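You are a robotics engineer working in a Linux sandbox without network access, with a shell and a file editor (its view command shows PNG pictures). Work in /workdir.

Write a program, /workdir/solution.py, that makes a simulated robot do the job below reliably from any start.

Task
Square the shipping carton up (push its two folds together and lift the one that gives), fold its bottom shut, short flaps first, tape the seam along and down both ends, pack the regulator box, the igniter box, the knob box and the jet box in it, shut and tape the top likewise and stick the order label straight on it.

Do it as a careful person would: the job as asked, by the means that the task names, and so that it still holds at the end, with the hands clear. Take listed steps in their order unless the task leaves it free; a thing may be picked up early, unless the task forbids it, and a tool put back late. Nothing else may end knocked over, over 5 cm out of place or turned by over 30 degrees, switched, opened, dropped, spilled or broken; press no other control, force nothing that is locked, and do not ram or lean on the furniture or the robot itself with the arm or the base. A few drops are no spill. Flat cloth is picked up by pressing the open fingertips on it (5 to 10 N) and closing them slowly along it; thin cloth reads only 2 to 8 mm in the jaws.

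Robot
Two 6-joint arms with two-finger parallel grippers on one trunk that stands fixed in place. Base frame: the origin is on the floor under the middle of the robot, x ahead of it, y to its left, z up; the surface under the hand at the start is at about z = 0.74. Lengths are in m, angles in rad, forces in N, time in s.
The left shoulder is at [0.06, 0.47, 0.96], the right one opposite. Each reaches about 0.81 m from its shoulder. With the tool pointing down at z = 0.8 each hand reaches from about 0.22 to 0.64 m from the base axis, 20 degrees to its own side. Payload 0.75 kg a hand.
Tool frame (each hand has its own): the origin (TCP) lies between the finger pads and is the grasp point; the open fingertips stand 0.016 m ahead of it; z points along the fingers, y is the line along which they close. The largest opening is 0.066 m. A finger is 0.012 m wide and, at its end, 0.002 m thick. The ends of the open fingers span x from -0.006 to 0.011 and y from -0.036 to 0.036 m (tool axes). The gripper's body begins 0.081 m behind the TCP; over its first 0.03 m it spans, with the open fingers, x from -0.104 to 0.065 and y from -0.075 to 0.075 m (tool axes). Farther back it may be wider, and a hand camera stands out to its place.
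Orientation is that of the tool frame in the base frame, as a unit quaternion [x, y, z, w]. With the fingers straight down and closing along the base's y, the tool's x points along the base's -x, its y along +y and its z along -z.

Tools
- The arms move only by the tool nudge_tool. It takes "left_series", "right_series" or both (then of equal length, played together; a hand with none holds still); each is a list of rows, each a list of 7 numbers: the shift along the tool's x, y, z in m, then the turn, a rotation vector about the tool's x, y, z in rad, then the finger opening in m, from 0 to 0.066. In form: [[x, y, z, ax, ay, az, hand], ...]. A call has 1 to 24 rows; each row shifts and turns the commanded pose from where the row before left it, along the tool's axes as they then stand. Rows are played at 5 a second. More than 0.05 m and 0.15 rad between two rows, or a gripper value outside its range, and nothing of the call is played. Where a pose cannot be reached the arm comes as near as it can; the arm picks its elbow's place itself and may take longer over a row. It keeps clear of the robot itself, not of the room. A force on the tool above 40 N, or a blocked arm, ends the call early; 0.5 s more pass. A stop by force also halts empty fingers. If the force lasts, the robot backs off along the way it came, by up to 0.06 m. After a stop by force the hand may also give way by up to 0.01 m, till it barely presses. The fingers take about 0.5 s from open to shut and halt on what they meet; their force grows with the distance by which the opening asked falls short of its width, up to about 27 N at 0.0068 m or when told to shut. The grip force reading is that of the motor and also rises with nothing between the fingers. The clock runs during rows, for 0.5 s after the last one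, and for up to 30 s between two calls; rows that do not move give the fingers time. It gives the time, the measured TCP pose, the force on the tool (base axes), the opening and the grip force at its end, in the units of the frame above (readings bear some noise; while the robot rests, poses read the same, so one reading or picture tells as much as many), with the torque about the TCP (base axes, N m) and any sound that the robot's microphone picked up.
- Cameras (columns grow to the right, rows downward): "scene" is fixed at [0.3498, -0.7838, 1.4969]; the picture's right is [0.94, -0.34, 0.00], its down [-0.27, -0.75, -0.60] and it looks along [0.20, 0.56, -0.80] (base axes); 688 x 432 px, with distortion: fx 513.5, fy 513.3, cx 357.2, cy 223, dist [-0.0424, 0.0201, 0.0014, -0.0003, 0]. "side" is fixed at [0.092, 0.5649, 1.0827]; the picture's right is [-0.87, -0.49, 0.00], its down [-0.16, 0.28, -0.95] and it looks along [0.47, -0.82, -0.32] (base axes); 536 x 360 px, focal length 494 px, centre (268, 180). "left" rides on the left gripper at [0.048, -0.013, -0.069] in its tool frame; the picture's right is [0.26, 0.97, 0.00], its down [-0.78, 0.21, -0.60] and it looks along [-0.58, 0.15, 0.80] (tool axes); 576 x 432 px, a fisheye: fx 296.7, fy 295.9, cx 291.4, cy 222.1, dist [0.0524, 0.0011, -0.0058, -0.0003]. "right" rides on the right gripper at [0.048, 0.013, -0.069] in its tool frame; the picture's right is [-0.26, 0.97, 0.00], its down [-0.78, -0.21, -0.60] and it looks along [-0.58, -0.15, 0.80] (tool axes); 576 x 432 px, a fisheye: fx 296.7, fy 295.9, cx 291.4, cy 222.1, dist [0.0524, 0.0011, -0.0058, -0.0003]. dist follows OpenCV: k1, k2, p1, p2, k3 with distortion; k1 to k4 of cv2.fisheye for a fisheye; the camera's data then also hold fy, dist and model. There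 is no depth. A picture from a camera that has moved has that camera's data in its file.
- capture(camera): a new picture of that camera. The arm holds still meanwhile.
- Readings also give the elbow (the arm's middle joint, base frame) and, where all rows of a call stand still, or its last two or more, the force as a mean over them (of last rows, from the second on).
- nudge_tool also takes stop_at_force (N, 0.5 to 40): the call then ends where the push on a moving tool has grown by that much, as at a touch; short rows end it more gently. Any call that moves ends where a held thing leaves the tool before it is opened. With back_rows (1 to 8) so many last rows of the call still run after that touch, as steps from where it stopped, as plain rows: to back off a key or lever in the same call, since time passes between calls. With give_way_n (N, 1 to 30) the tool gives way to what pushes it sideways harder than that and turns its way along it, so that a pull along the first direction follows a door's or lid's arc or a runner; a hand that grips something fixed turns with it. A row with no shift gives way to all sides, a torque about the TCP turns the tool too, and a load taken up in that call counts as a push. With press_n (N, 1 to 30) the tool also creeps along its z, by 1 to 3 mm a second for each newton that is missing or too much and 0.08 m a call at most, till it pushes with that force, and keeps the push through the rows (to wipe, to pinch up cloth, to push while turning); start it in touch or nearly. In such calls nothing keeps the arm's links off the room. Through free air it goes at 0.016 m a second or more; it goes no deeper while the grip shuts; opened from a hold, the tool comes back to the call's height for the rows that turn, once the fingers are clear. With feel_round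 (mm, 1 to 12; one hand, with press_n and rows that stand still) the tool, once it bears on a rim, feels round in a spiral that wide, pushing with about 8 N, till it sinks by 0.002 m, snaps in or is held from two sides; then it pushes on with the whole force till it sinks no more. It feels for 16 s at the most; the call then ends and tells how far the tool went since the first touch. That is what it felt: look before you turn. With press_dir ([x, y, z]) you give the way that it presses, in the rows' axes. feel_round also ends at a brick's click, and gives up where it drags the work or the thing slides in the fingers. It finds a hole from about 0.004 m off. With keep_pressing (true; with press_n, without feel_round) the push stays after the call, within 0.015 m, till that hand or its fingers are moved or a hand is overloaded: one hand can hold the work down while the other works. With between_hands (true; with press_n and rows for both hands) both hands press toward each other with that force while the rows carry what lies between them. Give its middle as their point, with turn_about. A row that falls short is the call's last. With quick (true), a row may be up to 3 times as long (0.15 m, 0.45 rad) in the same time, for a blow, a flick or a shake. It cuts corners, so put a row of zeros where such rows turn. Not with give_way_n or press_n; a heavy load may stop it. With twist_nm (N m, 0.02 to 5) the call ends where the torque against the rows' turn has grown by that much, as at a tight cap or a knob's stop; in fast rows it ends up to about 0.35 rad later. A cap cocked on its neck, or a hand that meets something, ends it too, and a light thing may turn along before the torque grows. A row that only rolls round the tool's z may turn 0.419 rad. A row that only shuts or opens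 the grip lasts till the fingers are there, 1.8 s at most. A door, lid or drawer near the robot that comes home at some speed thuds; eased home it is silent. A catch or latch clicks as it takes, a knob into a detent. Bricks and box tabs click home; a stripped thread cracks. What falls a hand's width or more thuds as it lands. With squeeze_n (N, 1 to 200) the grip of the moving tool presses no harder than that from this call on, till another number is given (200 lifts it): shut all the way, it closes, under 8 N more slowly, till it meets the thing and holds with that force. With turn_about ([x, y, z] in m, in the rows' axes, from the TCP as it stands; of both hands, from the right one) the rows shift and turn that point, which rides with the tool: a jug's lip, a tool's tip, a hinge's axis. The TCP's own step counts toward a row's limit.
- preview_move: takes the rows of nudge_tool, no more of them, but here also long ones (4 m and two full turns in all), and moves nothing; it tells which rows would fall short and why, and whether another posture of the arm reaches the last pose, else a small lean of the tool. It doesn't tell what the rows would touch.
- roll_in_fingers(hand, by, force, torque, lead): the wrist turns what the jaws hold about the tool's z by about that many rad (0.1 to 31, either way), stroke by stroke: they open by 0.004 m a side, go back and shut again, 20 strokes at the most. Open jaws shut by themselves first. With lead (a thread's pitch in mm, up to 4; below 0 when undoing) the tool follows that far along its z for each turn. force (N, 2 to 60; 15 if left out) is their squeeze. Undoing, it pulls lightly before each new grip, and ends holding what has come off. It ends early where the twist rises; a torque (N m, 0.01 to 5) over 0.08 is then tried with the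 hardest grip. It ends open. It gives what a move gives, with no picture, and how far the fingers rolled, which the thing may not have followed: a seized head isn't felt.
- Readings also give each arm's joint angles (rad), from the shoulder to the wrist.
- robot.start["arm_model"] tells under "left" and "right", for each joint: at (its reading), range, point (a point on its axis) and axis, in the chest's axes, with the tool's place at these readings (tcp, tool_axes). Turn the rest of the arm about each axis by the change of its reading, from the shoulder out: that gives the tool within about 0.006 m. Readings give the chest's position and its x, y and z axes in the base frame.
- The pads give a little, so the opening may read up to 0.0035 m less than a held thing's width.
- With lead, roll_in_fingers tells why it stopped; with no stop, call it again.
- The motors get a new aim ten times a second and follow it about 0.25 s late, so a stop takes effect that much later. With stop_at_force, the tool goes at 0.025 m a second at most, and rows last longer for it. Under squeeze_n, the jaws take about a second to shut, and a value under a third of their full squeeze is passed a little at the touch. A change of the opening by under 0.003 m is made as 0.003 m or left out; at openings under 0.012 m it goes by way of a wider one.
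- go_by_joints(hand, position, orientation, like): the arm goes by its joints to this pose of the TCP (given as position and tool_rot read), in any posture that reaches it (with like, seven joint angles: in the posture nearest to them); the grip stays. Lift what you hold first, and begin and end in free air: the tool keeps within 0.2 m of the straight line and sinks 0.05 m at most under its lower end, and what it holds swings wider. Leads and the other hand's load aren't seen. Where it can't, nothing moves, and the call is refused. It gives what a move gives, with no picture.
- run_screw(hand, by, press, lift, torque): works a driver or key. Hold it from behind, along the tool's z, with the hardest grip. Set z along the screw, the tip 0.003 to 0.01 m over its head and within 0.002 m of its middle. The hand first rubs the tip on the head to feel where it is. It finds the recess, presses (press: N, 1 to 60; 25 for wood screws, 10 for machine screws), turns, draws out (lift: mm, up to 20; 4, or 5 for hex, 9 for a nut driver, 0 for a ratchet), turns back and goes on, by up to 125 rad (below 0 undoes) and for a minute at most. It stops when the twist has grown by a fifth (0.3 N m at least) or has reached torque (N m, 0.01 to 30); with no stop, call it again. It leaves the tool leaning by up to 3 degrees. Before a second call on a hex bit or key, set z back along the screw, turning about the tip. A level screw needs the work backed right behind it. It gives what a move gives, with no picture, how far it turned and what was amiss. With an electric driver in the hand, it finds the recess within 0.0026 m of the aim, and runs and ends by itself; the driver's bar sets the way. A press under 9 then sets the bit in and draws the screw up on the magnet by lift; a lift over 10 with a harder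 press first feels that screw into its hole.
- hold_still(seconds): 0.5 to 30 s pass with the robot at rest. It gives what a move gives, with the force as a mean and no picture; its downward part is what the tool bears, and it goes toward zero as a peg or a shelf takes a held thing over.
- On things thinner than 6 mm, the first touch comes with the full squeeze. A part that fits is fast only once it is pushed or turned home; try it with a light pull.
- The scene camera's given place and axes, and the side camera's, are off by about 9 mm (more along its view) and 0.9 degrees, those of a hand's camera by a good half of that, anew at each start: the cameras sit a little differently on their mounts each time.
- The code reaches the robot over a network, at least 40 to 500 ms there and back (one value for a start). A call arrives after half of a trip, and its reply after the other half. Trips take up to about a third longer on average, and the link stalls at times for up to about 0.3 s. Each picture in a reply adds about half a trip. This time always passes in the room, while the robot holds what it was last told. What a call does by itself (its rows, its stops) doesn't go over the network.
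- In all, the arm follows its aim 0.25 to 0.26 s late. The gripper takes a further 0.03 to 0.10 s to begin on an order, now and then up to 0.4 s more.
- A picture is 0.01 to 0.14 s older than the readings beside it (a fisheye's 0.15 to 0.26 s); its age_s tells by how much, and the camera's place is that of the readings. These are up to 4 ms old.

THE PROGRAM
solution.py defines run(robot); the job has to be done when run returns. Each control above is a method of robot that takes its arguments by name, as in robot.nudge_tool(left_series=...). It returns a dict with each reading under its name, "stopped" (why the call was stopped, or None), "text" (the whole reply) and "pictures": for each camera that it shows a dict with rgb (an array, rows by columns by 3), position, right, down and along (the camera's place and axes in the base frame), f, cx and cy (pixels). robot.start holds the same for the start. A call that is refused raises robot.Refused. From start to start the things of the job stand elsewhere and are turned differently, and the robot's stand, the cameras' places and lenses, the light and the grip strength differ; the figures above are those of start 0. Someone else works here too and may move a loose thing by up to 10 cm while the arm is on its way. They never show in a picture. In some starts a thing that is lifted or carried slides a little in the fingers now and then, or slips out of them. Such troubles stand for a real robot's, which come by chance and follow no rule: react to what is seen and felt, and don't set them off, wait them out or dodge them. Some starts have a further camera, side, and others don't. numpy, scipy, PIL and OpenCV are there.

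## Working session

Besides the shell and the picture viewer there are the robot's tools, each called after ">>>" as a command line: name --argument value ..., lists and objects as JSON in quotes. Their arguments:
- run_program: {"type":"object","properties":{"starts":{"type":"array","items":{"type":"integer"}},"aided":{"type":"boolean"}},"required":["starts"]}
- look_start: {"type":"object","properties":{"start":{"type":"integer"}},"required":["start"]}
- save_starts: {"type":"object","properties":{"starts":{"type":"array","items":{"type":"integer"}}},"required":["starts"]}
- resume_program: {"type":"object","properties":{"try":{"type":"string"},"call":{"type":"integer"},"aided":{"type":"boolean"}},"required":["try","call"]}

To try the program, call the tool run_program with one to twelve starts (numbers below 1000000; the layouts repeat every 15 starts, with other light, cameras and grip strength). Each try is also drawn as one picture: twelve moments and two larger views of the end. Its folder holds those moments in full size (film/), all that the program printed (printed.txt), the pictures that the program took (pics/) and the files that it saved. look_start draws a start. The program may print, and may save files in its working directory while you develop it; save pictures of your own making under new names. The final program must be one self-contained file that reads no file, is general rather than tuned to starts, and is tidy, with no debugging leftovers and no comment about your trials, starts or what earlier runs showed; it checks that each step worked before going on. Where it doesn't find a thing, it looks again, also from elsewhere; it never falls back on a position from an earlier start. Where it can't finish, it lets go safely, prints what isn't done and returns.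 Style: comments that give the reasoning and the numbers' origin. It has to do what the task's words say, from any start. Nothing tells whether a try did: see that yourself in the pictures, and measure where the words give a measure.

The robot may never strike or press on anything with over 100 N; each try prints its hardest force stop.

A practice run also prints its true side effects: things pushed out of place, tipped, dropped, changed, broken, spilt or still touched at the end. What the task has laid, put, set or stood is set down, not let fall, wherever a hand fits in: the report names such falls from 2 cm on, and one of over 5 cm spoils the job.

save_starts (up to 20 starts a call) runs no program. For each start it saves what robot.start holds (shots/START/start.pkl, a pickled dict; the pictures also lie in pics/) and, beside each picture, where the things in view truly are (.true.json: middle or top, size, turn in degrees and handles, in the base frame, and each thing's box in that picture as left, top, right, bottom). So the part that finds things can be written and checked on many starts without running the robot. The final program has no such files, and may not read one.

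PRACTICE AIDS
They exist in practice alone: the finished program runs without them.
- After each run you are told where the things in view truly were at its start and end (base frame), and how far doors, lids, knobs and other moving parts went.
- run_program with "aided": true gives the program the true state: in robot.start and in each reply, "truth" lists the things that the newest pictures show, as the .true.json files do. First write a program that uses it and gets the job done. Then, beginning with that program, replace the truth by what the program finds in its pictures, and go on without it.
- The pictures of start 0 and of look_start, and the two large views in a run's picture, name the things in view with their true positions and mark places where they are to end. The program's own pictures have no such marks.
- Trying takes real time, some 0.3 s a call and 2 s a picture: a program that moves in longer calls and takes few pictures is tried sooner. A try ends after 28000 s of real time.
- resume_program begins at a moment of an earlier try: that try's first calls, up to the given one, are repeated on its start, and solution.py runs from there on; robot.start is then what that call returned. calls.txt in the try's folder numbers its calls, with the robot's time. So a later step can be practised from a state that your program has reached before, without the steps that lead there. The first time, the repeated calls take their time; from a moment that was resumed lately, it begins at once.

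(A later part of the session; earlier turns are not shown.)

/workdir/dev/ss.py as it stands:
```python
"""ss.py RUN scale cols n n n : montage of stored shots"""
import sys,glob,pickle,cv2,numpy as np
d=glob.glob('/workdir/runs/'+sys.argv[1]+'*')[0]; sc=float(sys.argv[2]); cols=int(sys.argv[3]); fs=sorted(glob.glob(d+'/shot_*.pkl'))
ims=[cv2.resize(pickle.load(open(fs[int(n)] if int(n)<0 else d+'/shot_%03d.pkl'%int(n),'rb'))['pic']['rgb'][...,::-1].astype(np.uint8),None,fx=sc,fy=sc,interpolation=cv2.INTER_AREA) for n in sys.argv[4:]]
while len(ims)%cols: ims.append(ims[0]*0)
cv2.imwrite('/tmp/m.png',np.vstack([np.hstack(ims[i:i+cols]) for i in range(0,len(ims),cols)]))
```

```bash
cd /workdir; dev/lg . 170 | awk '/STEP 13/,/STEP 14/' | head -70; echo ......; dev/lg . 170 | awk '/STEP 16/,0' | head -80
```

```text
STEP 13 pack the jet box
arrangement 0 0 0
travel right [-0.1 -0.5 1.7 0 1.3 0] [0 0 0] 0.055
918 r [0.363 -0.499 1.2] miss [-2 0 -2] [1 0 0] F [1 0 -3] g 65.5
travel left [0.6 0.8 1.1 0.1 1.6 -3] [0 -0.2 0] 0.001
923 l [0.432 0.177 0.861] miss [2 -1 1] [0 0 0] F [1 0 2] g 65.5
shot 61 left [0.63 0.77 1.08 0.08 1.63 -2.99]
 locate jet box [0.53 27] [0.4 0.195 60.187] moved [0 0 0]
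MISHAP the jet box is not where it was
jaws [('l', 65.5)]
jaws [('r', 65.5)]
929 l [0.448 0.168 0.927] miss [1 0 -1] [0 0 0] F [-11 7 -2] g 65.5
931 l [0.444 0.169 1.027] miss [-1 -1 -4] [0 1 0] F [0 0 -2] g 65.5
934 r [0.337 -0.498 1.259] miss [3 -2 0] [0 0 0] F [-3 0 -6] g 65.5
935 r [0.336 -0.5 1.259] miss [-1 -2 0] [0 0 0] F [-2 1 -4] g 65.5
travel left [-0.1 -0.5 1.7 0 1.3 0] [0 0 0] 0.081
942 l [0.367 0.507 1.197] miss [0 4 -2] [-1 0 0] F [4 0 6] g 65.5
travel right [-0.1 -0.5 1.7 0 1.3 0] [0 0 0] 0.232
944 r [0.363 -0.497 1.203] miss [-2 1 2] [0 0 0] F [4 -1 5] g 65.5
travel left [0.8 0.1 1.6 0.4 1.1 -0.3] [0 0 0] 0.055
947 l [0.323 0.118 1.025] miss [0 0 -2] [1 0 0] F [-4 5 -2] g 65.5
shot 62 left [0.79 0.08 1.64 0.35 1.15 -0.33]
travel right [0.4 -0.1 1.9 0.5 1.2 -0.6] [0 0 0] 0.067
952 r [0.328 -0.243 1.022] miss [2 0 -3] [-1 0 0] F [1 0 2] g 65.5
shot 63 right [0.44 -0.12 1.92 0.49 1.25 -0.61]
 locate carton [0.69 214] [0.389 -0.06 143.154 93.098 -21.655 -0.086 -23.242 1.18] moved [-0.299 0.214 0.031]
 scores [119]
 >> truth [0.441, 0.008, 0.792] -37.0 90 bbf=90 btf=-24 ftf=-51 lbf=90 lw=88 rw=88
travel left [1 0.5 1 0.1 1.5 0] [0 0 0] 0.038
956 l [0.336 0.03 1.003] miss [0 2 -2] [0 0 0] F [-6 8 -3] g 65.5
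shot 64 left [0.97 0.5 1.04 0.11 1.48 -0.05]
packed jet box 0.0
travel left [0.6 0.3 1.5 0.1 1.6 -0.1] [0 0 0] 0.03
959 l [0.371 0.224 0.991] miss [0 -2 -2] [0 0 0] F [7 -5 1] g 65.5
shot 65 left [0.61 0.26 1.47 0.13 1.59 -0.07]
 locate jet box [0.91 39] [0.401 0.196 60.658] moved [0.36 1.229 0.47]
AGAIN pack the jet box
arrangement 0 0 0
travel right [-0.1 -0.5 1.7 0 1.3 0] [0 0 0] 0.064
964 r [0.363 -0.501 1.2] miss [-2 -2 -1] [1 0 0] F [1 0 -4] g 65.5
travel left [0.6 0.8 1.1 0.1 1.6 -3] [0 0 0] 0.005
970 l [0.431 0.179 0.862] miss [0 0 2] [0 0 0] F [-2 2 1] g 65.5
shot 66 left [0.64 0.76 1.09 0.08 1.63 -2.98]
 locate jet box [0.55 31] [0.401 0.196 60.678] moved [0 0 0]
MISHAP the jet box is not where it was
jaws [('l', 65.5)]
jaws [('r', 65.5)]
977 l [0.446 0.171 0.928] miss [0 1 -1] [0 0 1] F [-4 3 0] g 65.5
979 l [0.445 0.173 1.034] miss [1 0 3] [-1 -1 0] F [9 -6 2] g 65.5
981 r [0.336 -0.499 1.26] miss [3 0 0] [0 0 0] F [-3 0 -6] g 65.5
982 r [0.336 -0.498 1.26] miss [1 0 0] [0 0 0] F [-2 1 -6] g 65.5
travel left [-0.1 -0.5 1.7 0 1.3 0] [0 0 0] 0.088
990 l [0.369 0.506 1.196] miss [2 3 -3] [0 0 0] F [4 -1 5] g 65.5
travel right [-0.1 -0.5 1.7 0 1.3 0] [0 0 0] 0.232
991 r [0.362 -0.498 1.204] miss [-4 0 3] [0 -1 0] F [3 -1 5] g 65.5
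travel left [0.8 0.1 1.6 0.4 1.1 -0.3] [0 0 0] 0.056
995 l [0.324 0.119 1.024] miss [1 0 -2] [1 0 0] F [-5 5 -2] g 65.5
shot 67 left [0.78 0.08 1.64 0.35 1.14 -0.33]
travel right [0.4 -0.1 1.9 0.5 1.2 -0.6] [0 0 0] 0.067
999 r [0.328 -0.243 1.022] miss [2 0 -3] [-1 0 0] F [0 0 4] g 65.5
shot 68 right [0.44 -0.12 1.92 0.49 1.25 -0.61]
 locate carton [0.68 212] [0.39 -0.06 143.384 93.05 -23.561 -0.427 -23.087 1.702] moved [0.286 -0.082 0.23]
 scores [114]
 >> truth [0.441, 0.008, 0.792] -37.0 90 bbf=90 btf=-24 ftf=-51 lbf=90 lw=88 rw=88
travel left [1 0.5 1 0.1 1.5 0] [0 0 0] 0.038
1003 l [0.334 0.028 1.006] miss [-2 0 1] [0 0 0] F [-6 9 -4] g 65.5
shot 69 left [0.97 0.5 1.03 0.11 1.49 -0.05]
packed jet box 0.0
travel left [0.6 0.2 1.5 0.1 1.6 -0.1] [0 0 0] 0.033
1007 l [0.37 0.224 0.99] miss [-1 -3 -3] [0 1 0] F [6 -5 1] g 65.5
......
STEP 16 shut and tape the top
travel right [0.4 0.6 1.1 0.7 1.8 -2.1] [0 0 0] 0.046
1190 r [0.422 -0.169 0.977] miss [-1 -1 0] [0 0 0] F [-10 -5 -1] g 0.0
1192 r [0.425 -0.168 0.917] miss [2 1 0] [0 0 1] F [2 0 2] g 0.0
1193 r [0.42 -0.168 0.917] miss [-2 0 0] [0 0 0] F [9 4 -1] g 0.0
1197 r [0.423 -0.158 0.846] miss [1 10 30] [3 -1 0] F [-8 -2 29] g 0.0
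 >> [0.437, -0.013, 0.792] -39.0 90 bbf=90 btf=-22 fbf=90 ftf=-51 ltf=90 rbf=90 rtf=105 rw=88
travel left [0.8 0.4 1.4 0.2 0.7 0] [0 0 0] 0.005
1199 l [0.442 0.038 0.969] miss [-1 1 0] [0 0 0] F [-5 6 -2] g 0.0
1201 l [0.444 0.037 0.91] miss [1 0 0] [0 0 0] F [1 0 4] g 0.0
1209 l [0.387 -0.034 0.85] miss [1 0 1] [0 -1 0] F [1 -1 3] g 0.0
 >> 98 [0.437, -0.013, 0.792] -39.0 90 btf=-22 fbf=90 ftf=-51 ltf=90 lw=88 rbf=90 rtf=106 rw=88
1212 r [0.455 -0.195 0.919] miss [0 0 0] [0 0 0] F [-2 0 -4] g 0.0
travel right [0.4 0.2 1.8 0.6 1.4 -2.2] [0 0 0] 0.003
1214 r [0.352 -0.219 0.969] miss [1 0 -1] [0 -1 1] F [7 2 0] g 0.0
1216 r [0.352 -0.218 0.909] miss [0 1 -1] [0 0 0] F [0 -1 5] g 0.0
1224 r [0.414 -0.143 0.871] miss [5 4 22] [2 -3 1] F [-2 -7 26] g 0.0
 >> 98 [0.447, 0.045, 0.792] -25.0 90 bbf=90 fbf=90 ftf=-51 lbf=90 ltf=90 lw=88 rtf=63
1225 l [0.378 -0.041 0.849] miss [-1 0 -1] [0 0 0] F [-4 7 0] g 20.0
1227 l [0.373 -0.048 0.853] miss [0 0 2] [0 0 0] F [-3 8 1] g 40.0
1228 l [0.367 -0.055 0.854] miss [4 3 1] [0 0 0] F [-4 12 2] g 65.3
1230 l [0.37 -0.061 0.861] miss [6 2 12] [-1 -1 1] F [-4 19 10] g 65.5
1232 r [0.435 -0.188 0.943] miss [0 -1 0] [0 0 0] F [-2 1 -4] g 0.0
1233 l [0.369 -0.067 0.849] miss [-1 -3 6] [-1 0 0] F [-5 8 3] g 66.1
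 >> [0.437, 0.051, 0.792] -20.0 90 bbf=90 btf=-17 fbf=90 lbf=90 ltf=94 lw=88 rbf=90 rtf=63
travel right [0.2 0.7 0.8 0.8 2.1 -0.1] [0 0 0] 0.048
1237 r [0.474 -0.269 1.026] miss [0 2 0] [0 1 0] F [-10 -2 -2] g 65.9
shot 84 right [0.18 0.74 0.81 0.79 2.13 -0.12]
 locate carton [0.75 101] [0.41 -0.031 161.548 94.004 92.87 89.987 90 90] moved [26.718 49.032 20.149]
travel right [0 0.3 1.3 0.1 1.7 -0.1] [0 0 0] 0.12
1241 r [0.477 -0.434 1.006] miss [-1 0 0] [1 0 0] F [8 0 3] g 65.9
shot 85 right [0.03 0.34 1.32 0.1 1.67 -0.14]
 locate tape gun [0.93 87] [0.536 -0.414 20.352] moved [6.958 4.176 0.719]
travel right [-0.1 0.2 2.1 0.8 0.4 2] [0 0 0] 0.044
1249 r [0.504 -0.445 0.887] miss [0 -1 2] [0 0 -1] F [6 0 -2] g 49.9
shot 86 right [-0.05 0.17 2.12 0.75 0.35 2.06]
 locate tape gun [0.85 120] [0.535 -0.415 20.154] moved [-0.428 -0.256 -0.198]
1252 r [0.502 -0.443 0.813] miss [-1 1 -2] [-1 0 0] F [0 0 0] g 49.9
1253 r [0.503 -0.443 0.815] miss [-1 0 0] [0 0 0] F [4 1 -4] g 49.9
1255 r [0.504 -0.443 0.766] miss [1 0 1] [0 0 0] F [-4 0 3] g 49.9
jaws [('r', 22.0)]
1263 r [0.429 -0.519 0.907] miss [-1 1 -5] [0 0 0] F [-6 0 -5] g 22.0
1274 r [0.429 -0.521 0.986] miss [-1 -1 -7] [1 1 0] F [-5 4 -4] g 22.0
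SAVED gun 096_start1 call 589
1275 l [0.37 -0.07 0.846] miss [1 -6 16] [-2 -1 0] F [-1 1 12] g 65.7
1276 r [0.427 -0.523 1.052] miss [-2 -2 -6] [1 1 0] F [1 1 -8] g 22.0
1283 r [0.593 -0.085 1.052] miss [3 1 -6] [-2 0 0] F [-14 -6 -8] g 22.0
1284 r [0.592 -0.087 1.035] miss [2 -1 -23] [-1 2 0] F [25 10 -2] g 22.0
shot 87 left [1.12 0.73 1.32 -0.47 0.55 0.85]
1287 l [0.384 -0.016 0.93] miss [-2 0 -1] [0 0 0] F [5 -8 -1] g 66.1
travel left [-0.1 -0.5 1.7 0 1.3 0] [0 0 0] 0.039
1292 l [0.37 0.504 1.195] miss [3 0 -4] [-1 0 -1] F [4 0 3] g 66.1
NO CHAIN [('right', array([0.4 , 0.833, 0.628, 0.84 , 1.234, -0.852]), array([0.589, -0.094, 1.052]), array([0.576, -0.135, 1.155]))]
MISHAP a hand cannot follow its path
jaws [('l', 66.1)]
1295 r [0.591 -0.088 1.03] miss [0 0 7] [0 -1 0] F [23 10 -2] g 22.0
1297 r [0.591 -0.088 1.03] miss [-1 -1 21] [1 -2 0] F [15 5 -2] g 22.0
jaws [('r', 42.1)]
1300 l [0.342 0.503 1.254] miss [1 2 -2] [0 0 0] F [-4 0 -6] g 66.1
1301 l [0.342 0.503 1.255] miss [0 0 1] [0 0 0] F [-3 0 -4] g 66.1
1304 r [0.582 -0.129 1.089] miss [-5 -1 29] [1 -3 0] F [4 2 -2] g 41.9
1306 r [0.494 -0.185 1.089] miss [-1 1 0] [0 0 0] F [8 2 2] g 41.9
travel left [-0.1 -0.5 1.7 0 1.3 0] [0 0 0] 0.232
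1307 l [0.367 0.502 1.202] miss [-1 -1 3] [0 0 0] F [3 0 5] g 66.1
travel right [-0.1 -0.5 1.7 0 1.3 0] [0 0 0] 0.199
1311 r [0.365 -0.499 1.198] miss [0 -1 -4] [1 0 0] F [5 0 4] g 41.9
travel left [0.7 0.1 1.7 0.4 1.1 -0.4] [0 0 0] 0.135
1314 l [0.347 0.152 1.01] miss [1 3 -3] [1 0 0] F [1 0 3] g 66.1
shot 88 left [0.67 0.07 1.71 0.42 1.13 -0.41]
travel right [0.5 0 1.8 0.5 1.2 -0.6] [0 0 0] 0.148
1319 r [0.347 -0.212 1.01] miss [0 0 -2] [-1 0 0] F [1 0 3] g 65.9
shot 89 right [0.51 -0.02 1.83 0.47 1.19 -0.58]
 locate carton [0.64 157] [0.414 -0.018 155.491 93.135 92.044 90.369 95.401 90.2] moved [3.574 12.43 -6.057]
 locate carton [0.46 116] [0.41 -0.031 161.548 94.004 50 90 50 90] moved [0 0 0]
 scores [69 0]
 >> truth [0.449, 0.059, 0.792] -25.0 90 bbf=90 btf=-14 fbf=90 ftf=-51 lbf=90 ltf=93 lw=88 rtf=63
travel left [1.4 0.4 1.7 -0.7 1.1 0.9] [0 0 0] 0.039
1324 l [0.234 0.039 0.922] miss [0 -5 -2] [0 0 0] F [0 6 1] g 66.1
shot 90 left [1.44 0.37 1.66 -0.7 1.13 0.87]
TROUBLE the right camera finds no place to look from
```

```bash
cd /workdir; cat src/e_survey.py
```

```text
# ------------------------------------------------------- finding the things

# Places of the camera, what it looks at and the hand's roll. They cover the table and
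# differ much in the wrist's three angles, whose offsets could not be told apart otherwise.
VIEWS = {"right": [((0.36, -0.30, 1.18), (0.46, -0.24), -70), ((0.44, -0.50, 1.15), (0.53, -0.55), 0),
                   ((0.50, -0.60, 1.06), (0.47, -0.40), -110), ((0.28, -0.55, 1.04), (0.50, -0.42), 40),
                   ((0.48, -0.34, 1.10), (0.45, -0.26), 110), ((0.36, -0.10, 1.08), (0.45, -0.25), 160),
                   ((0.38, -0.12, 1.08), (0.45, 0.04), 0)],
         "left": [((0.36, 0.20, 1.16), (0.47, 0.13), 40), ((0.50, 0.34, 1.06), (0.46, 0.12), 100),
                  ((0.28, 0.32, 1.04), (0.47, 0.13), -30), ((0.48, 0.20, 1.10), (0.45, 0.10), -110),
                  ((0.34, 0.04, 1.08), (0.45, 0.12), -160), ((0.35, 0.04, 1.10), (0.45, -0.16), 20),
                  ((0.48, 0.12, 1.05), (0.45, -0.10), 70)]}
BOX_ZONE = (0.24, 0.72, -0.2, 0.45)


def wanted():
    """The things of the job, each with the zone to search."""
    label = Thing("label", "paper", label_shape, [0, 0, 0], LABEL_Z, bulk=FEEDER)
    gun = Thing("tape gun", "red", lambda: GUN_RED, [0, 0, 15], TABLE + GUN_HALF, swing=90, bulk=GUN_BULK, heart=HUB)
    return [(flat_carton(), (0.25, 0.8, -0.6, 0.1)), *[(Box(name), BOX_ZONE) for name in BOXES],
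            (label, (0.42, 0.78, -0.08, 0.42)), (gun, (0.3, 0.8, -0.85, -0.3))]


def convincing(fit):
    """Labels on the boxes and shadows spoil up to a third of a true outline."""
    return fit[0] > 0.6 and fit[1] > 25


def survey(rig):
    """Look over the table with both hands, find the things and calibrate the arms on them."""
    shots, missing = [], wanted()
    rig.rest(rig.left)
    for shift in (np.zeros(3), np.array([0.04, 0.06, 0.04]), np.array([0, -0.08, 0.04])):
        for arm in (rig.right, rig.left):
            for eye, target, roll in VIEWS[arm.side]:
                shot, known = rig.view(arm, eye + shift, level(target + shift[:2], TABLE), roll), list(rig.things.values())
                if known and align(shot, known):
                    shots.append(shot)
                    calibrate(shots, known, 0.01)
                for entry in list(missing):
                    if convincing(find([shot], *entry)):
                        rig.things[entry[0].name] = entry[0]
                        missing.remove(entry)
                if rig.things and not known:
                    shots.append(shot)
            rig.rest(arm)
        if not rig.things:
            continue
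        for thing in rig.things.values():   # A first sighting may have shown only part of it.
            locate(shots, thing)
        for slack in (0.01, 0.003, 0.001):
            calibrate(shots, list(rig.things.values()), slack)
        for shot in shots:
            shot.slack[:] = 0
        tally = calibrate(shots, list(rig.things.values()), 0)
        log("survey", [np.degrees(a.offset).round(1) for a in rig.arms], (tally[..., 0].sum(1) / np.maximum(tally[..., 1].sum(1), 1)).round(1), tally.sum(0).tolist())  #D
        # What fits badly in most shots was mistaken, or has been moved meanwhile.
        for thing, (fits, shown) in zip(list(rig.things.values()), tally.sum(0)):
            if fits < 0.5 * shown:
                missing += [entry for entry in wanted() if entry[0].name == rig.things.pop(thing.name, thing).name]
        for entry in list(missing):
            if convincing(find(shots[-14:], *entry)):
                rig.things[entry[0].name] = entry[0]
                missing.remove(entry)
        if not missing:
            rig.front, rig.edge = table_edges(shots)
            log('edges', rig.front, rig.edge)  #D
            # Racks on the neighbouring bench stand 0.124 high, from 0.07 beyond the edge.
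            racks = cuboid((0.3, rig.edge + 0.07, TABLE), (0.7, rig.edge + 0.3, TABLE + 0.124))
            rig.fixed = np.array([ROOM[0], find_board(shots), *racks])
            return
    raise Trouble("not found: " + ", ".join(entry[0].name for entry in missing))


def poll(shots, colour, points):
    """For each point: in what share of the shots that show it, it has a colour."""
    pixels = [shot.pixels(points) for shot in shots]
    return (sum(sample(shot.colour(colour), p) for shot, p in zip(shots, pixels))
            / (sum(sample(shot.lit, p) for shot, p in zip(shots, pixels)) + 0.1))


def table_edges(shots):
    """Where the table's colour ends toward the robot and toward the neighbouring bench."""
    def end(points):
        return points[0, np.cumsum(np.percentile(poll(shots, "table", points), 80, axis=0) - 0.4).argmax()]
    return (end(grid(np.arange(0.34, 0.18, -0.004), np.arange(-0.5, 0.22, 0.01), TABLE).swapaxes(0, 1))[0],
            end(grid(np.arange(0.32, 0.7, 0.01), np.arange(0.2, 0.55, 0.004), TABLE))[1])


def find_board(shots):
    """The instruction board's foot is the line on the table with paper behind it and none before it."""
    places = np.array(list(product(np.arange(0.62, 0.86, 0.008), np.arange(-0.4, -0.1, 0.02), range(-24, 25, 3))))
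    ahead = np.array([heading(course) for course in places[:, 2]])[:, None] * 0.008
    foot = np.array([np.linspace(*board(*place)[:2], 15) for place in places])
    contrast = (poll(shots, "paper", foot + ahead) - poll(shots, "paper", foot - ahead)).mean(1)
    log("board", places[contrast.argmax()], contrast.max())  #D
    return board(*places[contrast.argmax()]) if contrast.max() > 0.3 else ROOM[1]


def merit(fit):
    """By how many the outline's points that fit outnumber the others; 0 if that does not convince."""
    return fit[1] * (2 - 1 / fit[0]) if convincing(fit) else 0


def locate(shots, thing):
    """Bring a thing's pose up to date; it may have been moved by 10 cm. Returns the merit of the fit."""
    start = thing.pose.copy()
    best = refine(shots, thing, (12, 8, 4, 3)), thing.pose.copy()
    if best[0][0] < 0.8:
        thing.pose = start.copy()
        x, y = start[:2] + thing.faces().mean((0, 1))[:2] - thing.centre[:2]
        fit = find(shots, thing, (x - 0.16, x + 0.16, y - 0.16, y + 0.16))
        best = max(best, (fit, thing.pose), key=lambda b: b[0][0] * b[0][1])
    thing.pose = best[1] if convincing(best[0]) else start
    log("   locate", thing.name, np.round(best[0], 2), thing.pose, "moved", (thing.pose - start)[:3] * [1000, 1000, 1])  #D
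    return merit(best[0])


def confirm(rig, arm, thing):
    """A last look from just above a thing, before it is touched. It takes out what the arm's calibration leaves."""
    planned = thing.pose.copy()
    if not locate([rig.look(arm)], thing) or np.linalg.norm(thing.pose[:2] - planned[:2]) > 0.02:
        raise Trouble(f"the {thing.name} is not where it was")
    thing.pose[2] = planned[2] + wrap(thing.pose[2] - planned[2], getattr(thing, "symmetry", 360))


def sight(rig, arm, thing):
    """Look at a thing from above, and from other sides if it is not seen from there."""
    middle, shots = thing.faces().mean((0, 1)), []
    for back, aside, height, roll in ((0.07, 0, 0.3, 0), (0.05, 0.1, 0.36, 90), (0.1, -0.12, 0.34, -90), (0, 0, 0.4, 170)):
        toward = unit(level(SHOULDER[arm.side] - middle))
        shots.append(rig.view(arm, middle + toward * back + left_of(toward) * aside + Z * height, middle, roll))
        if locate(shots[-1:], thing) or len(shots) > 1 and locate(shots, thing):
            return shots[-1]
    raise Trouble(f"the {thing.name} is not to be seen")


def examine(rig, *guesses):
    """Look at the opened carton from both sides, and again from elsewhere if need be.
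    Of some guesses at its state, the one that fits best is taken as the carton. Returns it and the shots."""
    middle = guesses[0].faces().mean((0, 1))
    for back, aside, height in ((0.1, 0.24, 0.27), (0.16, 0.2, 0.33), (0.02, 0.28, 0.3)):
        shots = [rig.view(arm, middle + [-back, aside * arm.sign, height], middle) for arm in rig.arms]
        scores = [locate(shots, guess) for guess in guesses]
        log("   scores", np.round(scores))  #D
        if max(scores):
            rig.things["carton"] = guesses[np.argmax(scores)]
            rig.state("truth")  #D
            return rig.things["carton"], shots
    raise Trouble("the carton is not to be made out")
```

```bash
cd /workdir; dev/lg '>>|STEP' 150 | awk '/STEP 7/,/STEP 16/' | head -70; python3 dev/ss.py 096 0.6 3 61 62 63; cat src/b_vision.py | sed -n 1,305p
```

```text
STEP 7 turn the carton over
 >> 1 [0.353, -0.153, 0.876] -37.0 90 lbf=92 lw=88 rbf=94 rw=88
 >> 2 [0.352, -0.15, 0.894] -36.0 92 lbf=92 lw=88 rbf=94 rw=88
 >> 3 [0.359, -0.129, 1.007] -40.0 91 lbf=92 lw=88 rbf=94 rw=88
 >> 4 [0.384, -0.121, 0.892] -79.0 39 lbf=92 lw=88 rbf=94 rw=88
 >> 5 [0.496, -0.097, 0.917] -117.0 90 lbf=92 lw=88 rbf=94 rw=88
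 >> 6 [0.491, -0.158, 0.824] -118.0 90 lbf=92 lw=88 rbf=94 rw=88
 >> 7 [0.491, -0.16, 0.792] -118.0 90 lbf=92 lw=88 rbf=94 rw=88
 >> 8 [0.491, -0.159, 0.792] -118.0 90 lbf=92 lw=88 rbf=94 rw=88
 >> 9 [0.491, -0.159, 0.792] -118.0 90 lw=88 rbf=94 rw=88
 >> truth [0.491, -0.159, 0.792] -118.0 90 lbf=92 lw=88 rbf=94 rw=88
STEP 8 place it for packing
 >> truth [0.443, 0.038, 0.792] -37.0 90 bbf=90 lbf=92 lw=88 rw=88
STEP 9 open its top wide
 >> -58 [0.445, 0.033, 0.792] -40.0 90 bbf=90 btf=-51 fbf=90 ftf=-54 lw=88 rw=88
 >> -5 [0.445, 0.033, 0.792] -40.0 90 bbf=90 btf=-24 fbf=90 ftf=-25 lw=88 rw=88
 >> truth [0.445, 0.033, 0.792] -40.0 90 bbf=90 btf=-24 ftf=-25 lbf=90 lw=88 rw=88
STEP 10 pack the regulator box
 >> regulator box [0.445, 0.033, 0.792] -40.0 90 bbf=90 btf=-24 fbf=90 ftf=-25 lbf=90 rbf=92 rw=88 ([0.443, -0.077, 0.77], 51.0, 1)
 >> truth [0.445, 0.033, 0.792] -40.0 90 bbf=90 btf=-24 ftf=-25 lbf=90 lw=88 rw=88
STEP 11 pack the igniter box
 >> igniter box [0.445, 0.033, 0.792] -40.0 90 bbf=90 btf=-24 fbf=90 ftf=-25 lbf=90 rbf=90 rw=88 ([0.447, -0.077, 0.801], -130.0, 1)
 >> truth [0.445, 0.033, 0.792] -40.0 90 bbf=90 btf=-24 ftf=-25 lbf=90 lw=88 rw=88
STEP 12 pack the knob box
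 >> knob box [0.437, 0.005, 0.792] -35.0 90 bbf=90 fbf=90 ftf=-64 lbf=90 lw=88 rbf=90 rw=88 ([0.383, -0.026, 0.774], 141.0, 1)
 >> truth [0.441, 0.008, 0.792] -37.0 90 bbf=90 btf=-24 ftf=-51 lbf=90 lw=88 rw=88
STEP 13 pack the jet box
 >> truth [0.441, 0.008, 0.792] -37.0 90 bbf=90 btf=-24 ftf=-51 lbf=90 lw=88 rw=88
 >> truth [0.441, 0.008, 0.792] -37.0 90 bbf=90 btf=-24 ftf=-51 lbf=90 lw=88 rw=88
 >> truth [0.441, 0.008, 0.792] -37.0 90 bbf=90 btf=-24 ftf=-51 lbf=90 lw=88 rw=88
 >> jet box [0.441, 0.008, 0.792] -37.0 90 bbf=90 btf=-24 fbf=90 ftf=-51 lbf=90 lw=88 rbf=90 ([0.383, -0.053, 0.797], -36.0, 1)
 >> truth [0.441, 0.008, 0.792] -37.0 90 bbf=90 btf=-24 ftf=-51 lbf=90 lw=88 rw=88
STEP 14 place it for taping again
 >> truth [0.44, -0.013, 0.792] -37.0 90 bbf=90 btf=-23 ftf=-51 lbf=90 lw=88 rw=88
STEP 15 fold the short top flaps
 >> 50 [0.44, -0.013, 0.792] -37.0 90 btf=-23 ftf=-51 lbf=90 ltf=50 lw=88 rbf=90 rtf=46 rw=88
 >> 120 [0.44, -0.013, 0.792] -37.0 90 bbf=90 btf=-23 lbf=90 ltf=105 lw=88 rbf=90 rtf=100 rw=88
 >> 45 [0.44, -0.014, 0.792] -37.0 90 btf=-23 ftf=-51 lbf=90 ltf=55 lw=88 rbf=90 rtf=56 rw=88
 >> 0.064 [0.44, -0.014, 0.792] -37.0 90 bbf=90 btf=-23 fbf=90 ftf=-51 lbf=90 ltf=110 lw=88 rtf=56
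 >> 0.045 [0.439, -0.014, 0.792] -37.0 90 bbf=90 btf=-23 fbf=90 ftf=-51 lbf=90 ltf=114 lw=88 rtf=56
 >> 0.03 [0.439, -0.014, 0.792] -38.0 90 bbf=90 btf=-23 fbf=90 ftf=-51 lbf=90 ltf=125 lw=88 rtf=56
 >> 0.02 [0.439, -0.014, 0.792] -38.0 90 bbf=90 btf=-23 fbf=90 ftf=-51 lbf=90 ltf=142 lw=88 rtf=56
 >> 0.014 [0.437, -0.013, 0.792] -39.0 90 bbf=90 btf=-23 fbf=90 ftf=-51 lbf=90 ltf=160 lw=88 rtf=56
 >> 0.064 [0.437, -0.013, 0.792] -39.0 90 bbf=90 btf=-23 fbf=90 ftf=-51 lbf=90 ltf=113 lw=88 rtf=56
 >> 0.064 [0.437, -0.013, 0.792] -39.0 90 btf=-23 ftf=-51 lbf=90 ltf=90 lw=88 rbf=90 rtf=56 rw=88
 >> truth [0.437, -0.013, 0.792] -39.0 90 bbf=90 btf=-23 ftf=-51 lbf=90 ltf=90 lw=88 rtf=56 rw=88
STEP 16 shut and tape the top
# ------------------------------------------------------------------ vision
# Only the hand cameras are used: they can be put wherever the view is good.
# Each thing is a model of known size whose outline is fitted to colour edges.

def soft(x):
    return 1 / (1 + np.exp(-np.clip(x, -30, 30)))


def tones(rgb):
    """Log ratios R/G and G/B, which shade leaves alone, and the log brightness."""
    c = np.log(rgb + 4)
    return np.stack([c[..., 0] - c[..., 1], c[..., 1] - c[..., 2], c.max(-1)], -1)


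def sample(image, pixels):
    """Interpolated values at any array of pixel places; zero outside the picture."""
    flat = pixels.reshape(-1, 2).astype(np.float32)
    sheet = np.resize(flat, (len(flat) // 1000 + 1, 1000, 2))
    values = cv2.remap(image, sheet, None, cv2.INTER_LINEAR).reshape(-1, *image.shape[2:])
    return values[:len(flat)].reshape(*pixels.shape[:-1], *image.shape[2:])


def grid(xs, ys, z):
    return np.stack(np.broadcast_arrays(np.asarray(xs)[:, None], np.asarray(ys)[None, :], z), -1)


# Colours as log ratios (R/G, G/B) less those of the table top, which takes out the
# light and the camera's cast, each with the distance it may stray off that hue.
COLOURS = {"card": (0.18, 0.16, 0.07), "tape": (0.37, 0.70, 0.13), "paper": (-0.05, -0.18, 0.07),
           "blue": (-0.22, -0.50, 0.12), "red": (0.65, 0.07, 0.13), "green": (-0.36, 0.09, 0.12),
           "yellow": (0.12, 0.58, 0.10)}


class Shot:
    """A picture from a hand's fisheye camera, with the joint angles it was taken at."""

    def __init__(self, arm, picture):
        self.arm, self.q = arm, arm.q.copy()
        self.focal = np.array([picture["f"], picture["fy"]])
        self.centre = np.array([picture["cx"], picture["cy"]])
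        self.dist = picture["dist"]
        U, _, V = np.linalg.svd(np.column_stack([picture[k] for k in ("right", "down", "along")]))
        p, R = forward(arm.side, self.q)
        self.mount = R.T @ (picture["position"] - p), R.T @ U @ V
        self.slack = np.zeros(3)
        self.rgb = cv2.GaussianBlur(picture["rgb"].astype(np.float32), (0, 0), 0.8)
        tone = tones(cv2.GaussianBlur(self.rgb, (0, 0), 0.8))
        self.tone = tone - self.table_tone(tone).astype(np.float32)
        # The robot is nearly black: less than 0.4 of the table's brightness.
        self.lit = soft((self.tone[..., 2] + 0.9) / 0.08)
        self.maps = {}

    def table_tone(self, tone):
        """Tone of the table top, the brightest yellowish surface in the working area."""
        seen = sample(tone, self.pixels(grid(np.arange(0.31, 0.62, 0.005), np.arange(-0.6, 0.25, 0.005), TABLE)))
        seen = seen[seen[..., 2] > 3.5]
        known = self.arm.table_tone
        if known is not None:
            seen = seen[np.linalg.norm(seen[:, :2] - known[:2], axis=1) < 0.1]
            if len(seen) < 300:
                return np.append(known[:2], np.percentile(tone[..., 2], 95))
        if not len(seen):
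            raise Trouble("the table is not in view")
        green = seen[:, 2] - np.maximum(seen[:, 0], 0)
        found = np.median(seen[green >= np.percentile(green, 85 if known is None else 50)], axis=0)
        if known is None:
            self.arm.table_tone = found
        return found

    def camera(self):
        """True place and axes of the camera, by the arm's calibration."""
        p, R = forward(self.arm.side, self.q + self.arm.offset)
        error = self.arm.mount_error
        return p + R @ (self.mount[0] + error[3:]), rot(self.slack) @ R @ rot(error[:3]) @ self.mount[1]

    def bent(self, angle):
        k, a = self.dist, np.minimum(angle**2, 2.2)
        return angle * (1 + a * (k[0] + a * (k[1] + a * (k[2] + a * k[3]))))

    def pixels(self, points):
        p, R = self.camera()
        v = (points - p) @ R
        r = np.hypot(v[..., 0], v[..., 1]) + 1e-12
        return v[..., :2] * (self.bent(np.arctan2(r, v[..., 2])) / r)[..., None] * self.focal + self.centre

    def rays(self, pixels):
        m = (pixels - self.centre) / self.focal
        r = np.linalg.norm(m, axis=-1, keepdims=True) + 1e-12
        angles = np.linspace(0, 1.6, 200)
        a = np.interp(r, self.bent(angles), angles)
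        return np.concatenate([m / r * np.sin(a), np.cos(a)], -1) @ self.camera()[1].T

    def colour(self, name):
        """For each pixel, how surely (0 to 1) it has this colour."""
        if name not in self.maps:
            a, b, bright = np.moveaxis(self.tone, -1, 0)
            if name == "table":
                like = soft((0.07 - np.hypot(a, b)) / 0.012) * soft((bright + 0.7) / 0.08)
            else:
                ca, cb, stray = COLOURS[name]
                size = np.hypot(ca, cb)
                along, off = (a * ca + b * cb) / size**2, np.abs(a * cb - b * ca) / size
                floor = {"paper": -0.45, "tape": -1.8}.get(name, -1.3)
                like = (soft((along - 0.5) / 0.1) * soft((stray * (1 + 0.5 * np.maximum(along, 0)) - off) / 0.015)
                        * soft((bright - floor) / 0.08))
            self.maps[name] = like.astype(np.float32)
        return self.maps[name]

    def share(self, name, points):
        """Of those points that the robot does not hide: the share with this colour, and their count."""
        pixels = self.pixels(points)
        seen = sample(self.lit, pixels) > 0.5
        return (sample(self.colour(name), pixels)[seen] > 0.5).mean() if seen.any() else 0.0, seen.sum()

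    def outline(self, thing, pose=None):
        """Which of a thing's edge points lie on its outline here, their pixels and outward normals."""
        rim = self.pixels(thing.rim(pose))
        mask = np.zeros(self.lit.shape, np.uint8)
        for face in np.round(np.clip(rim, -2000, 2000) * 8).astype(np.int32):
            cv2.fillPoly(mask, [face.reshape(-1, 2)], 255, shift=3)
        mask = cv2.morphologyEx(mask, cv2.MORPH_CLOSE, np.ones((9, 9)))   # The slots between flaps do not show.
        along = np.gradient(rim, axis=2)
        normal = (along / (np.linalg.norm(along, axis=-1, keepdims=True) + 1e-9))[..., ::-1] * [1, -1]
        ahead, behind = sample(mask, rim + 2 * normal) > 127, sample(mask, rim - 2 * normal) > 127
        good = (ahead != behind) & (rim > 4).all(-1) & (rim < np.array(mask.shape[::-1]) - 5).all(-1)
        good[:, :, [0, -1]] = False
        index, rim = np.flatnonzero(good), rim.reshape(-1, 2)
        index = index[np.unique(np.round(rim[index] / 4), axis=0, return_index=True)[1]]
        return index, rim[index], np.where(ahead[..., None], -normal, normal).reshape(-1, 2)[index]

    def straddle(self, thing, width, pose=None):
        """Points (2, n, 3) that lie 'width' inside and outside a thing's outline; 60 pairs at the most."""
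        index, pixels, normals = self.outline(thing, pose)
        thin = slice(None, None, len(index) // 60 + 1)
        points = thing.rim(pose).reshape(-1, 3)[index[thin]]
        out = self.rays(pixels[thin] + normals[thin]) - self.rays(pixels[thin])
        out *= width / np.linalg.norm(out, axis=1, keepdims=True)
        return np.array([points - out, points + out])

    def contrast(self, thing, pairs):
        """For sets of such points: the share of pairs with the thing's colour inside and another outside."""
        if pairs.shape[2] < 8:
            return np.zeros(len(pairs))
        pixels, own = self.pixels(pairs), self.colour(thing.colour)
        other = (1 - own) * (1 if thing.colour == "paper" else self.lit)
        return (sample(own, pixels[:, 0]) * sample(other, pixels[:, 1])).sum(1) / max(pairs.shape[2], 30)

    def edges(self, thing, pixels, normals, reach):
        """Along each normal: the offset in pixels at which the thing's colour ends, and how clearly."""
        steps, rows = np.arange(-reach - 5, reach + 6), np.arange(len(pixels))
        line = pixels[:, None] + normals[:, None] * steps[:, None]
        own, rgb = sample(self.colour(thing.colour), line), sample(self.rgb, line)

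        def mean(values, first, last):
            return np.mean([values[:, 5 + d:6 + d + 2 * reach] for d in range(first, last + 1)], axis=0)

        jump = mean(rgb, -3, -2) - mean(rgb, 2, 3)
        size = np.linalg.norm(jump, axis=-1)
        score = mean(own, -4, -2) * (1 - mean(own, 2, 5)) * size / (size + 10) * (1 - 0.3 * (steps[5:-5] / reach)**2)
        if thing.colour != "paper":  # An edge against black is a finger, except on the black label feeder.
            score *= mean(sample(self.lit, line), 3, 5)
        best = score.argmax(1)
        profile = np.einsum("nkc,nc->nk", rgb[rows[:, None], best[:, None] + np.arange(1, 10)], jump[rows, best])
        slope = np.maximum(-np.diff(profile), 0)**3 + 1e-9
        return steps[5 + best] + slope @ (np.arange(8) - 3.5) / slope.sum(1), score[rows, best]


class Thing:
    """A model made of flat faces. Its pose is x, y, a heading in degrees and any further shape values."""

    def __init__(self, name, colour, shape, pose, z=TABLE, detail=12, swing=40, bulk=np.zeros((0, 4, 3)), heart=None):
        self.name, self.colour, self.shape, self.z, self.detail = name, colour, shape, z, detail
        self.pose, self.swing = np.array(pose, float), swing   # swing: how far a search tries other headings
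        self.bulk, self.heart = bulk, heart   # parts of other colours; where its own is densest, if not in the middle

    @property
    def centre(self):
        return level(self.pose, self.z)

    @property
    def axes(self):
        return turn(Z, self.pose[2])

    def altered(self, index, values):
        """A copy with some values of the pose changed."""
        other = copy.copy(self)
        other.pose = self.pose.copy()
        other.pose[index] = values
        return other

    def faces(self, pose=None):
        pose = self.pose if pose is None else pose
        return self.shape(*pose[3:]) @ turn(Z, pose[2]).T + level(pose, self.z)

    def solid(self):
        return np.concatenate([self.faces(), self.bulk @ self.axes.T + self.centre])

    def rim(self, pose=None):
        faces, s = self.faces(pose), np.linspace(0, 1, self.detail)[:, None]
        return faces[:, :, None] * (1 - s) + np.roll(faces, -1, 1)[:, :, None] * s


def seek(shots, thing, spot, heart, step):
    """Try poses that put a thing's heart within five steps of a spot, and keep the one with the best contrast."""
    radius = np.linalg.norm((thing.shape(*thing.pose[3:]) - heart)[..., :2], axis=-1).max()
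    shifts = grid(np.arange(-5, 6) * step, np.arange(-5, 6) * step, 0).reshape(-1, 1, 1, 3)
    best = 0, thing.pose
    for course in thing.pose[2] + np.linspace(-1, 1, 2 * int(np.radians(thing.swing) * radius / step) + 3) * thing.swing:
        pose = np.array([*(spot - turn(Z, course) @ heart)[:2], course, *thing.pose[3:]])
        score = sum(shot.contrast(thing, shot.straddle(thing, 0.8 * step, pose) + shifts) for shot in shots)
        if score.max() > best[0]:
            best = score.max(), pose + np.pad(shifts[score.argmax(), 0, 0, :2], (0, len(pose) - 2))
    thing.pose = best[1]


def align(shot, things):
    """Turn a camera whose arm is not yet calibrated (it may be 7 degrees off) onto the known things."""
    place, axes = shot.camera()
    tilts = np.radians(np.arange(-7, 7.1))
    turns = np.array(list(product(tilts, tilts, tilts[1::2]))) @ axes.T
    matrices = Rotation.from_rotvec(turns).as_matrix()[:, None]
    score = sum(shot.contrast(t, place + (shot.straddle(t, 0.016 * np.linalg.norm(t.centre - place)) - place) @ matrices)
                for t in things)
    if np.max(score) > 0.3:
        shot.slack[:] = turns[score.argmax()]
    return np.max(score) > 0.3


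def adjust(pairs, unknowns, reaches=(8, 4, 3)):
    """Move the unknowns until each thing's outline lies on the edges in its shots.

    pairs: (shot, thing). unknowns: (array to change in place, its likely value, its spread).
    Returns for each pair the count of points that fit and the count that the robot does not hide."""
    slots = [(array, i, np.broadcast_to(likely, array.shape)[i], np.broadcast_to(spread, array.shape)[i])
             for array, likely, spread in unknowns for i in range(len(array))]
    for reach in reaches:
        rows, misfit, tally = [np.eye(len(slots))], [[(a[i] - likely) / spread for a, i, likely, spread in slots]], []
        for shot, thing in pairs:
            index, pixels, normals = shot.outline(thing)
            if len(index) < 8:
                tally.append((0, 0))
                continue
            offset, clear = shot.edges(thing, pixels, normals, reach)
            fits = (clear > 0.2) & (np.abs(offset) < 2)
            tally.append((fits.sum(), (fits | (sample(shot.lit, pixels - 3 * normals) > 0.5)).sum()))
            # Errors of neighbouring points go together, so each counts as good to 3 pixels only.
            weight = np.sqrt(clear * (clear > 0.2) / (1 + (3 * offset / reach)**2)) / 3
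            slopes = np.zeros((len(index), len(slots)))
            for j, (array, i, _, spread) in enumerate(slots):
                if any(array is a for a in (thing.pose, shot.slack, shot.arm.offset, shot.arm.mount_error)):
                    array[i] += 1e-3 * spread
                    slopes[:, j] = ((shot.pixels(thing.rim().reshape(-1, 3)[index]) - pixels) * normals).sum(1) / 1e-3
                    array[i] -= 1e-3 * spread
            rows.append(slopes * weight[:, None])
            misfit.append(-offset * weight)
        change = np.linalg.lstsq(np.vstack(rows), -np.concatenate(misfit), rcond=None)[0]
        for (array, i, _, spread), d in zip(slots, change):
            array[i] += d * spread
    return np.array(tally)


def loose(thing):
    """A thing's pose as an unknown for adjust(), hardly tied to its present value."""
    return thing.pose, thing.pose.copy(), [0.03, 0.03, 15, 4, 6, 6, 6, 6][:len(thing.pose)]


def refine(shots, thing, reaches=(8, 4, 3)):
    """Fit a thing's pose. Returns the share of its visible outline that fits, and how many points do."""
    fits, shown = adjust([(shot, thing) for shot in shots], [loose(thing)], reaches).sum(0)
    return fits / max(shown, 1), fits


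def find(shots, thing, zone):
    """Look for a thing anywhere in a zone (x from, to, y from, to): where its colour is densest,
    the outline is tried. Returns what refine() gives for the best place."""
    faces = thing.shape(*thing.pose[3:])
    low, high = faces.min((0, 1)), faces.max((0, 1))
    size, heart, start = (high - low)[:2].min(), (low + high) / 2 if thing.heart is None else thing.heart, thing.pose.copy()
    points = grid(np.arange(*zone[:2], 0.005), np.arange(*zone[2:], 0.005), thing.z + heart[2])
    votes = sum(sample(shot.colour(thing.colour), shot.pixels(points)) for shot in shots)
    votes = cv2.GaussianBlur(votes, (0, 0), 0.35 * size / 0.005, borderType=cv2.BORDER_CONSTANT)
    best = (0, 0), start
    for _ in range(3):
        peak = points.reshape(-1, 3)[votes.argmax()]
        if votes.max() < 0.08 or best[0][0] > 0.7:
            break
        votes[np.linalg.norm(points - peak, axis=-1) < 0.6 * size] = 0
        thing.pose, step = start.copy(), np.clip(size / 16, 0.004, 0.012)
        seek(shots, thing, peak, heart, step)
        best = max(best, (refine(shots, thing, (12, 8, 4, 3) if step > 0.006 else (6, 4, 3)), thing.pose.copy()), key=lambda b: b[0][0] * b[0][1])
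    thing.pose = best[1]
    return best[0]


def calibrate(shots, things, slack):
    """Fit the arms' joint offsets, their cameras' mounts and the things' poses to all shots at once.

    The spreads are the robot's stated errors. Each shot may turn by 'slack' (rad) on its own account."""
    arms = list(dict.fromkeys(shot.arm for shot in shots))
    unknowns = ([(arm.offset, 0, np.radians([0.7, 0.5, 0.5, 2.5, 2.5, 2.5])) for arm in arms]
                + [(arm.mount_error, 0, [0.008] * 3 + [0.0035] * 3) for arm in arms]
                + [(shot.slack, 0, slack) for shot in shots if slack] + [loose(thing) for thing in things])
    return adjust(list(product(shots, things)), unknowns, (10, 6) if slack > 0.005 else (5, 3)).reshape(len(shots), -1, 2)
```

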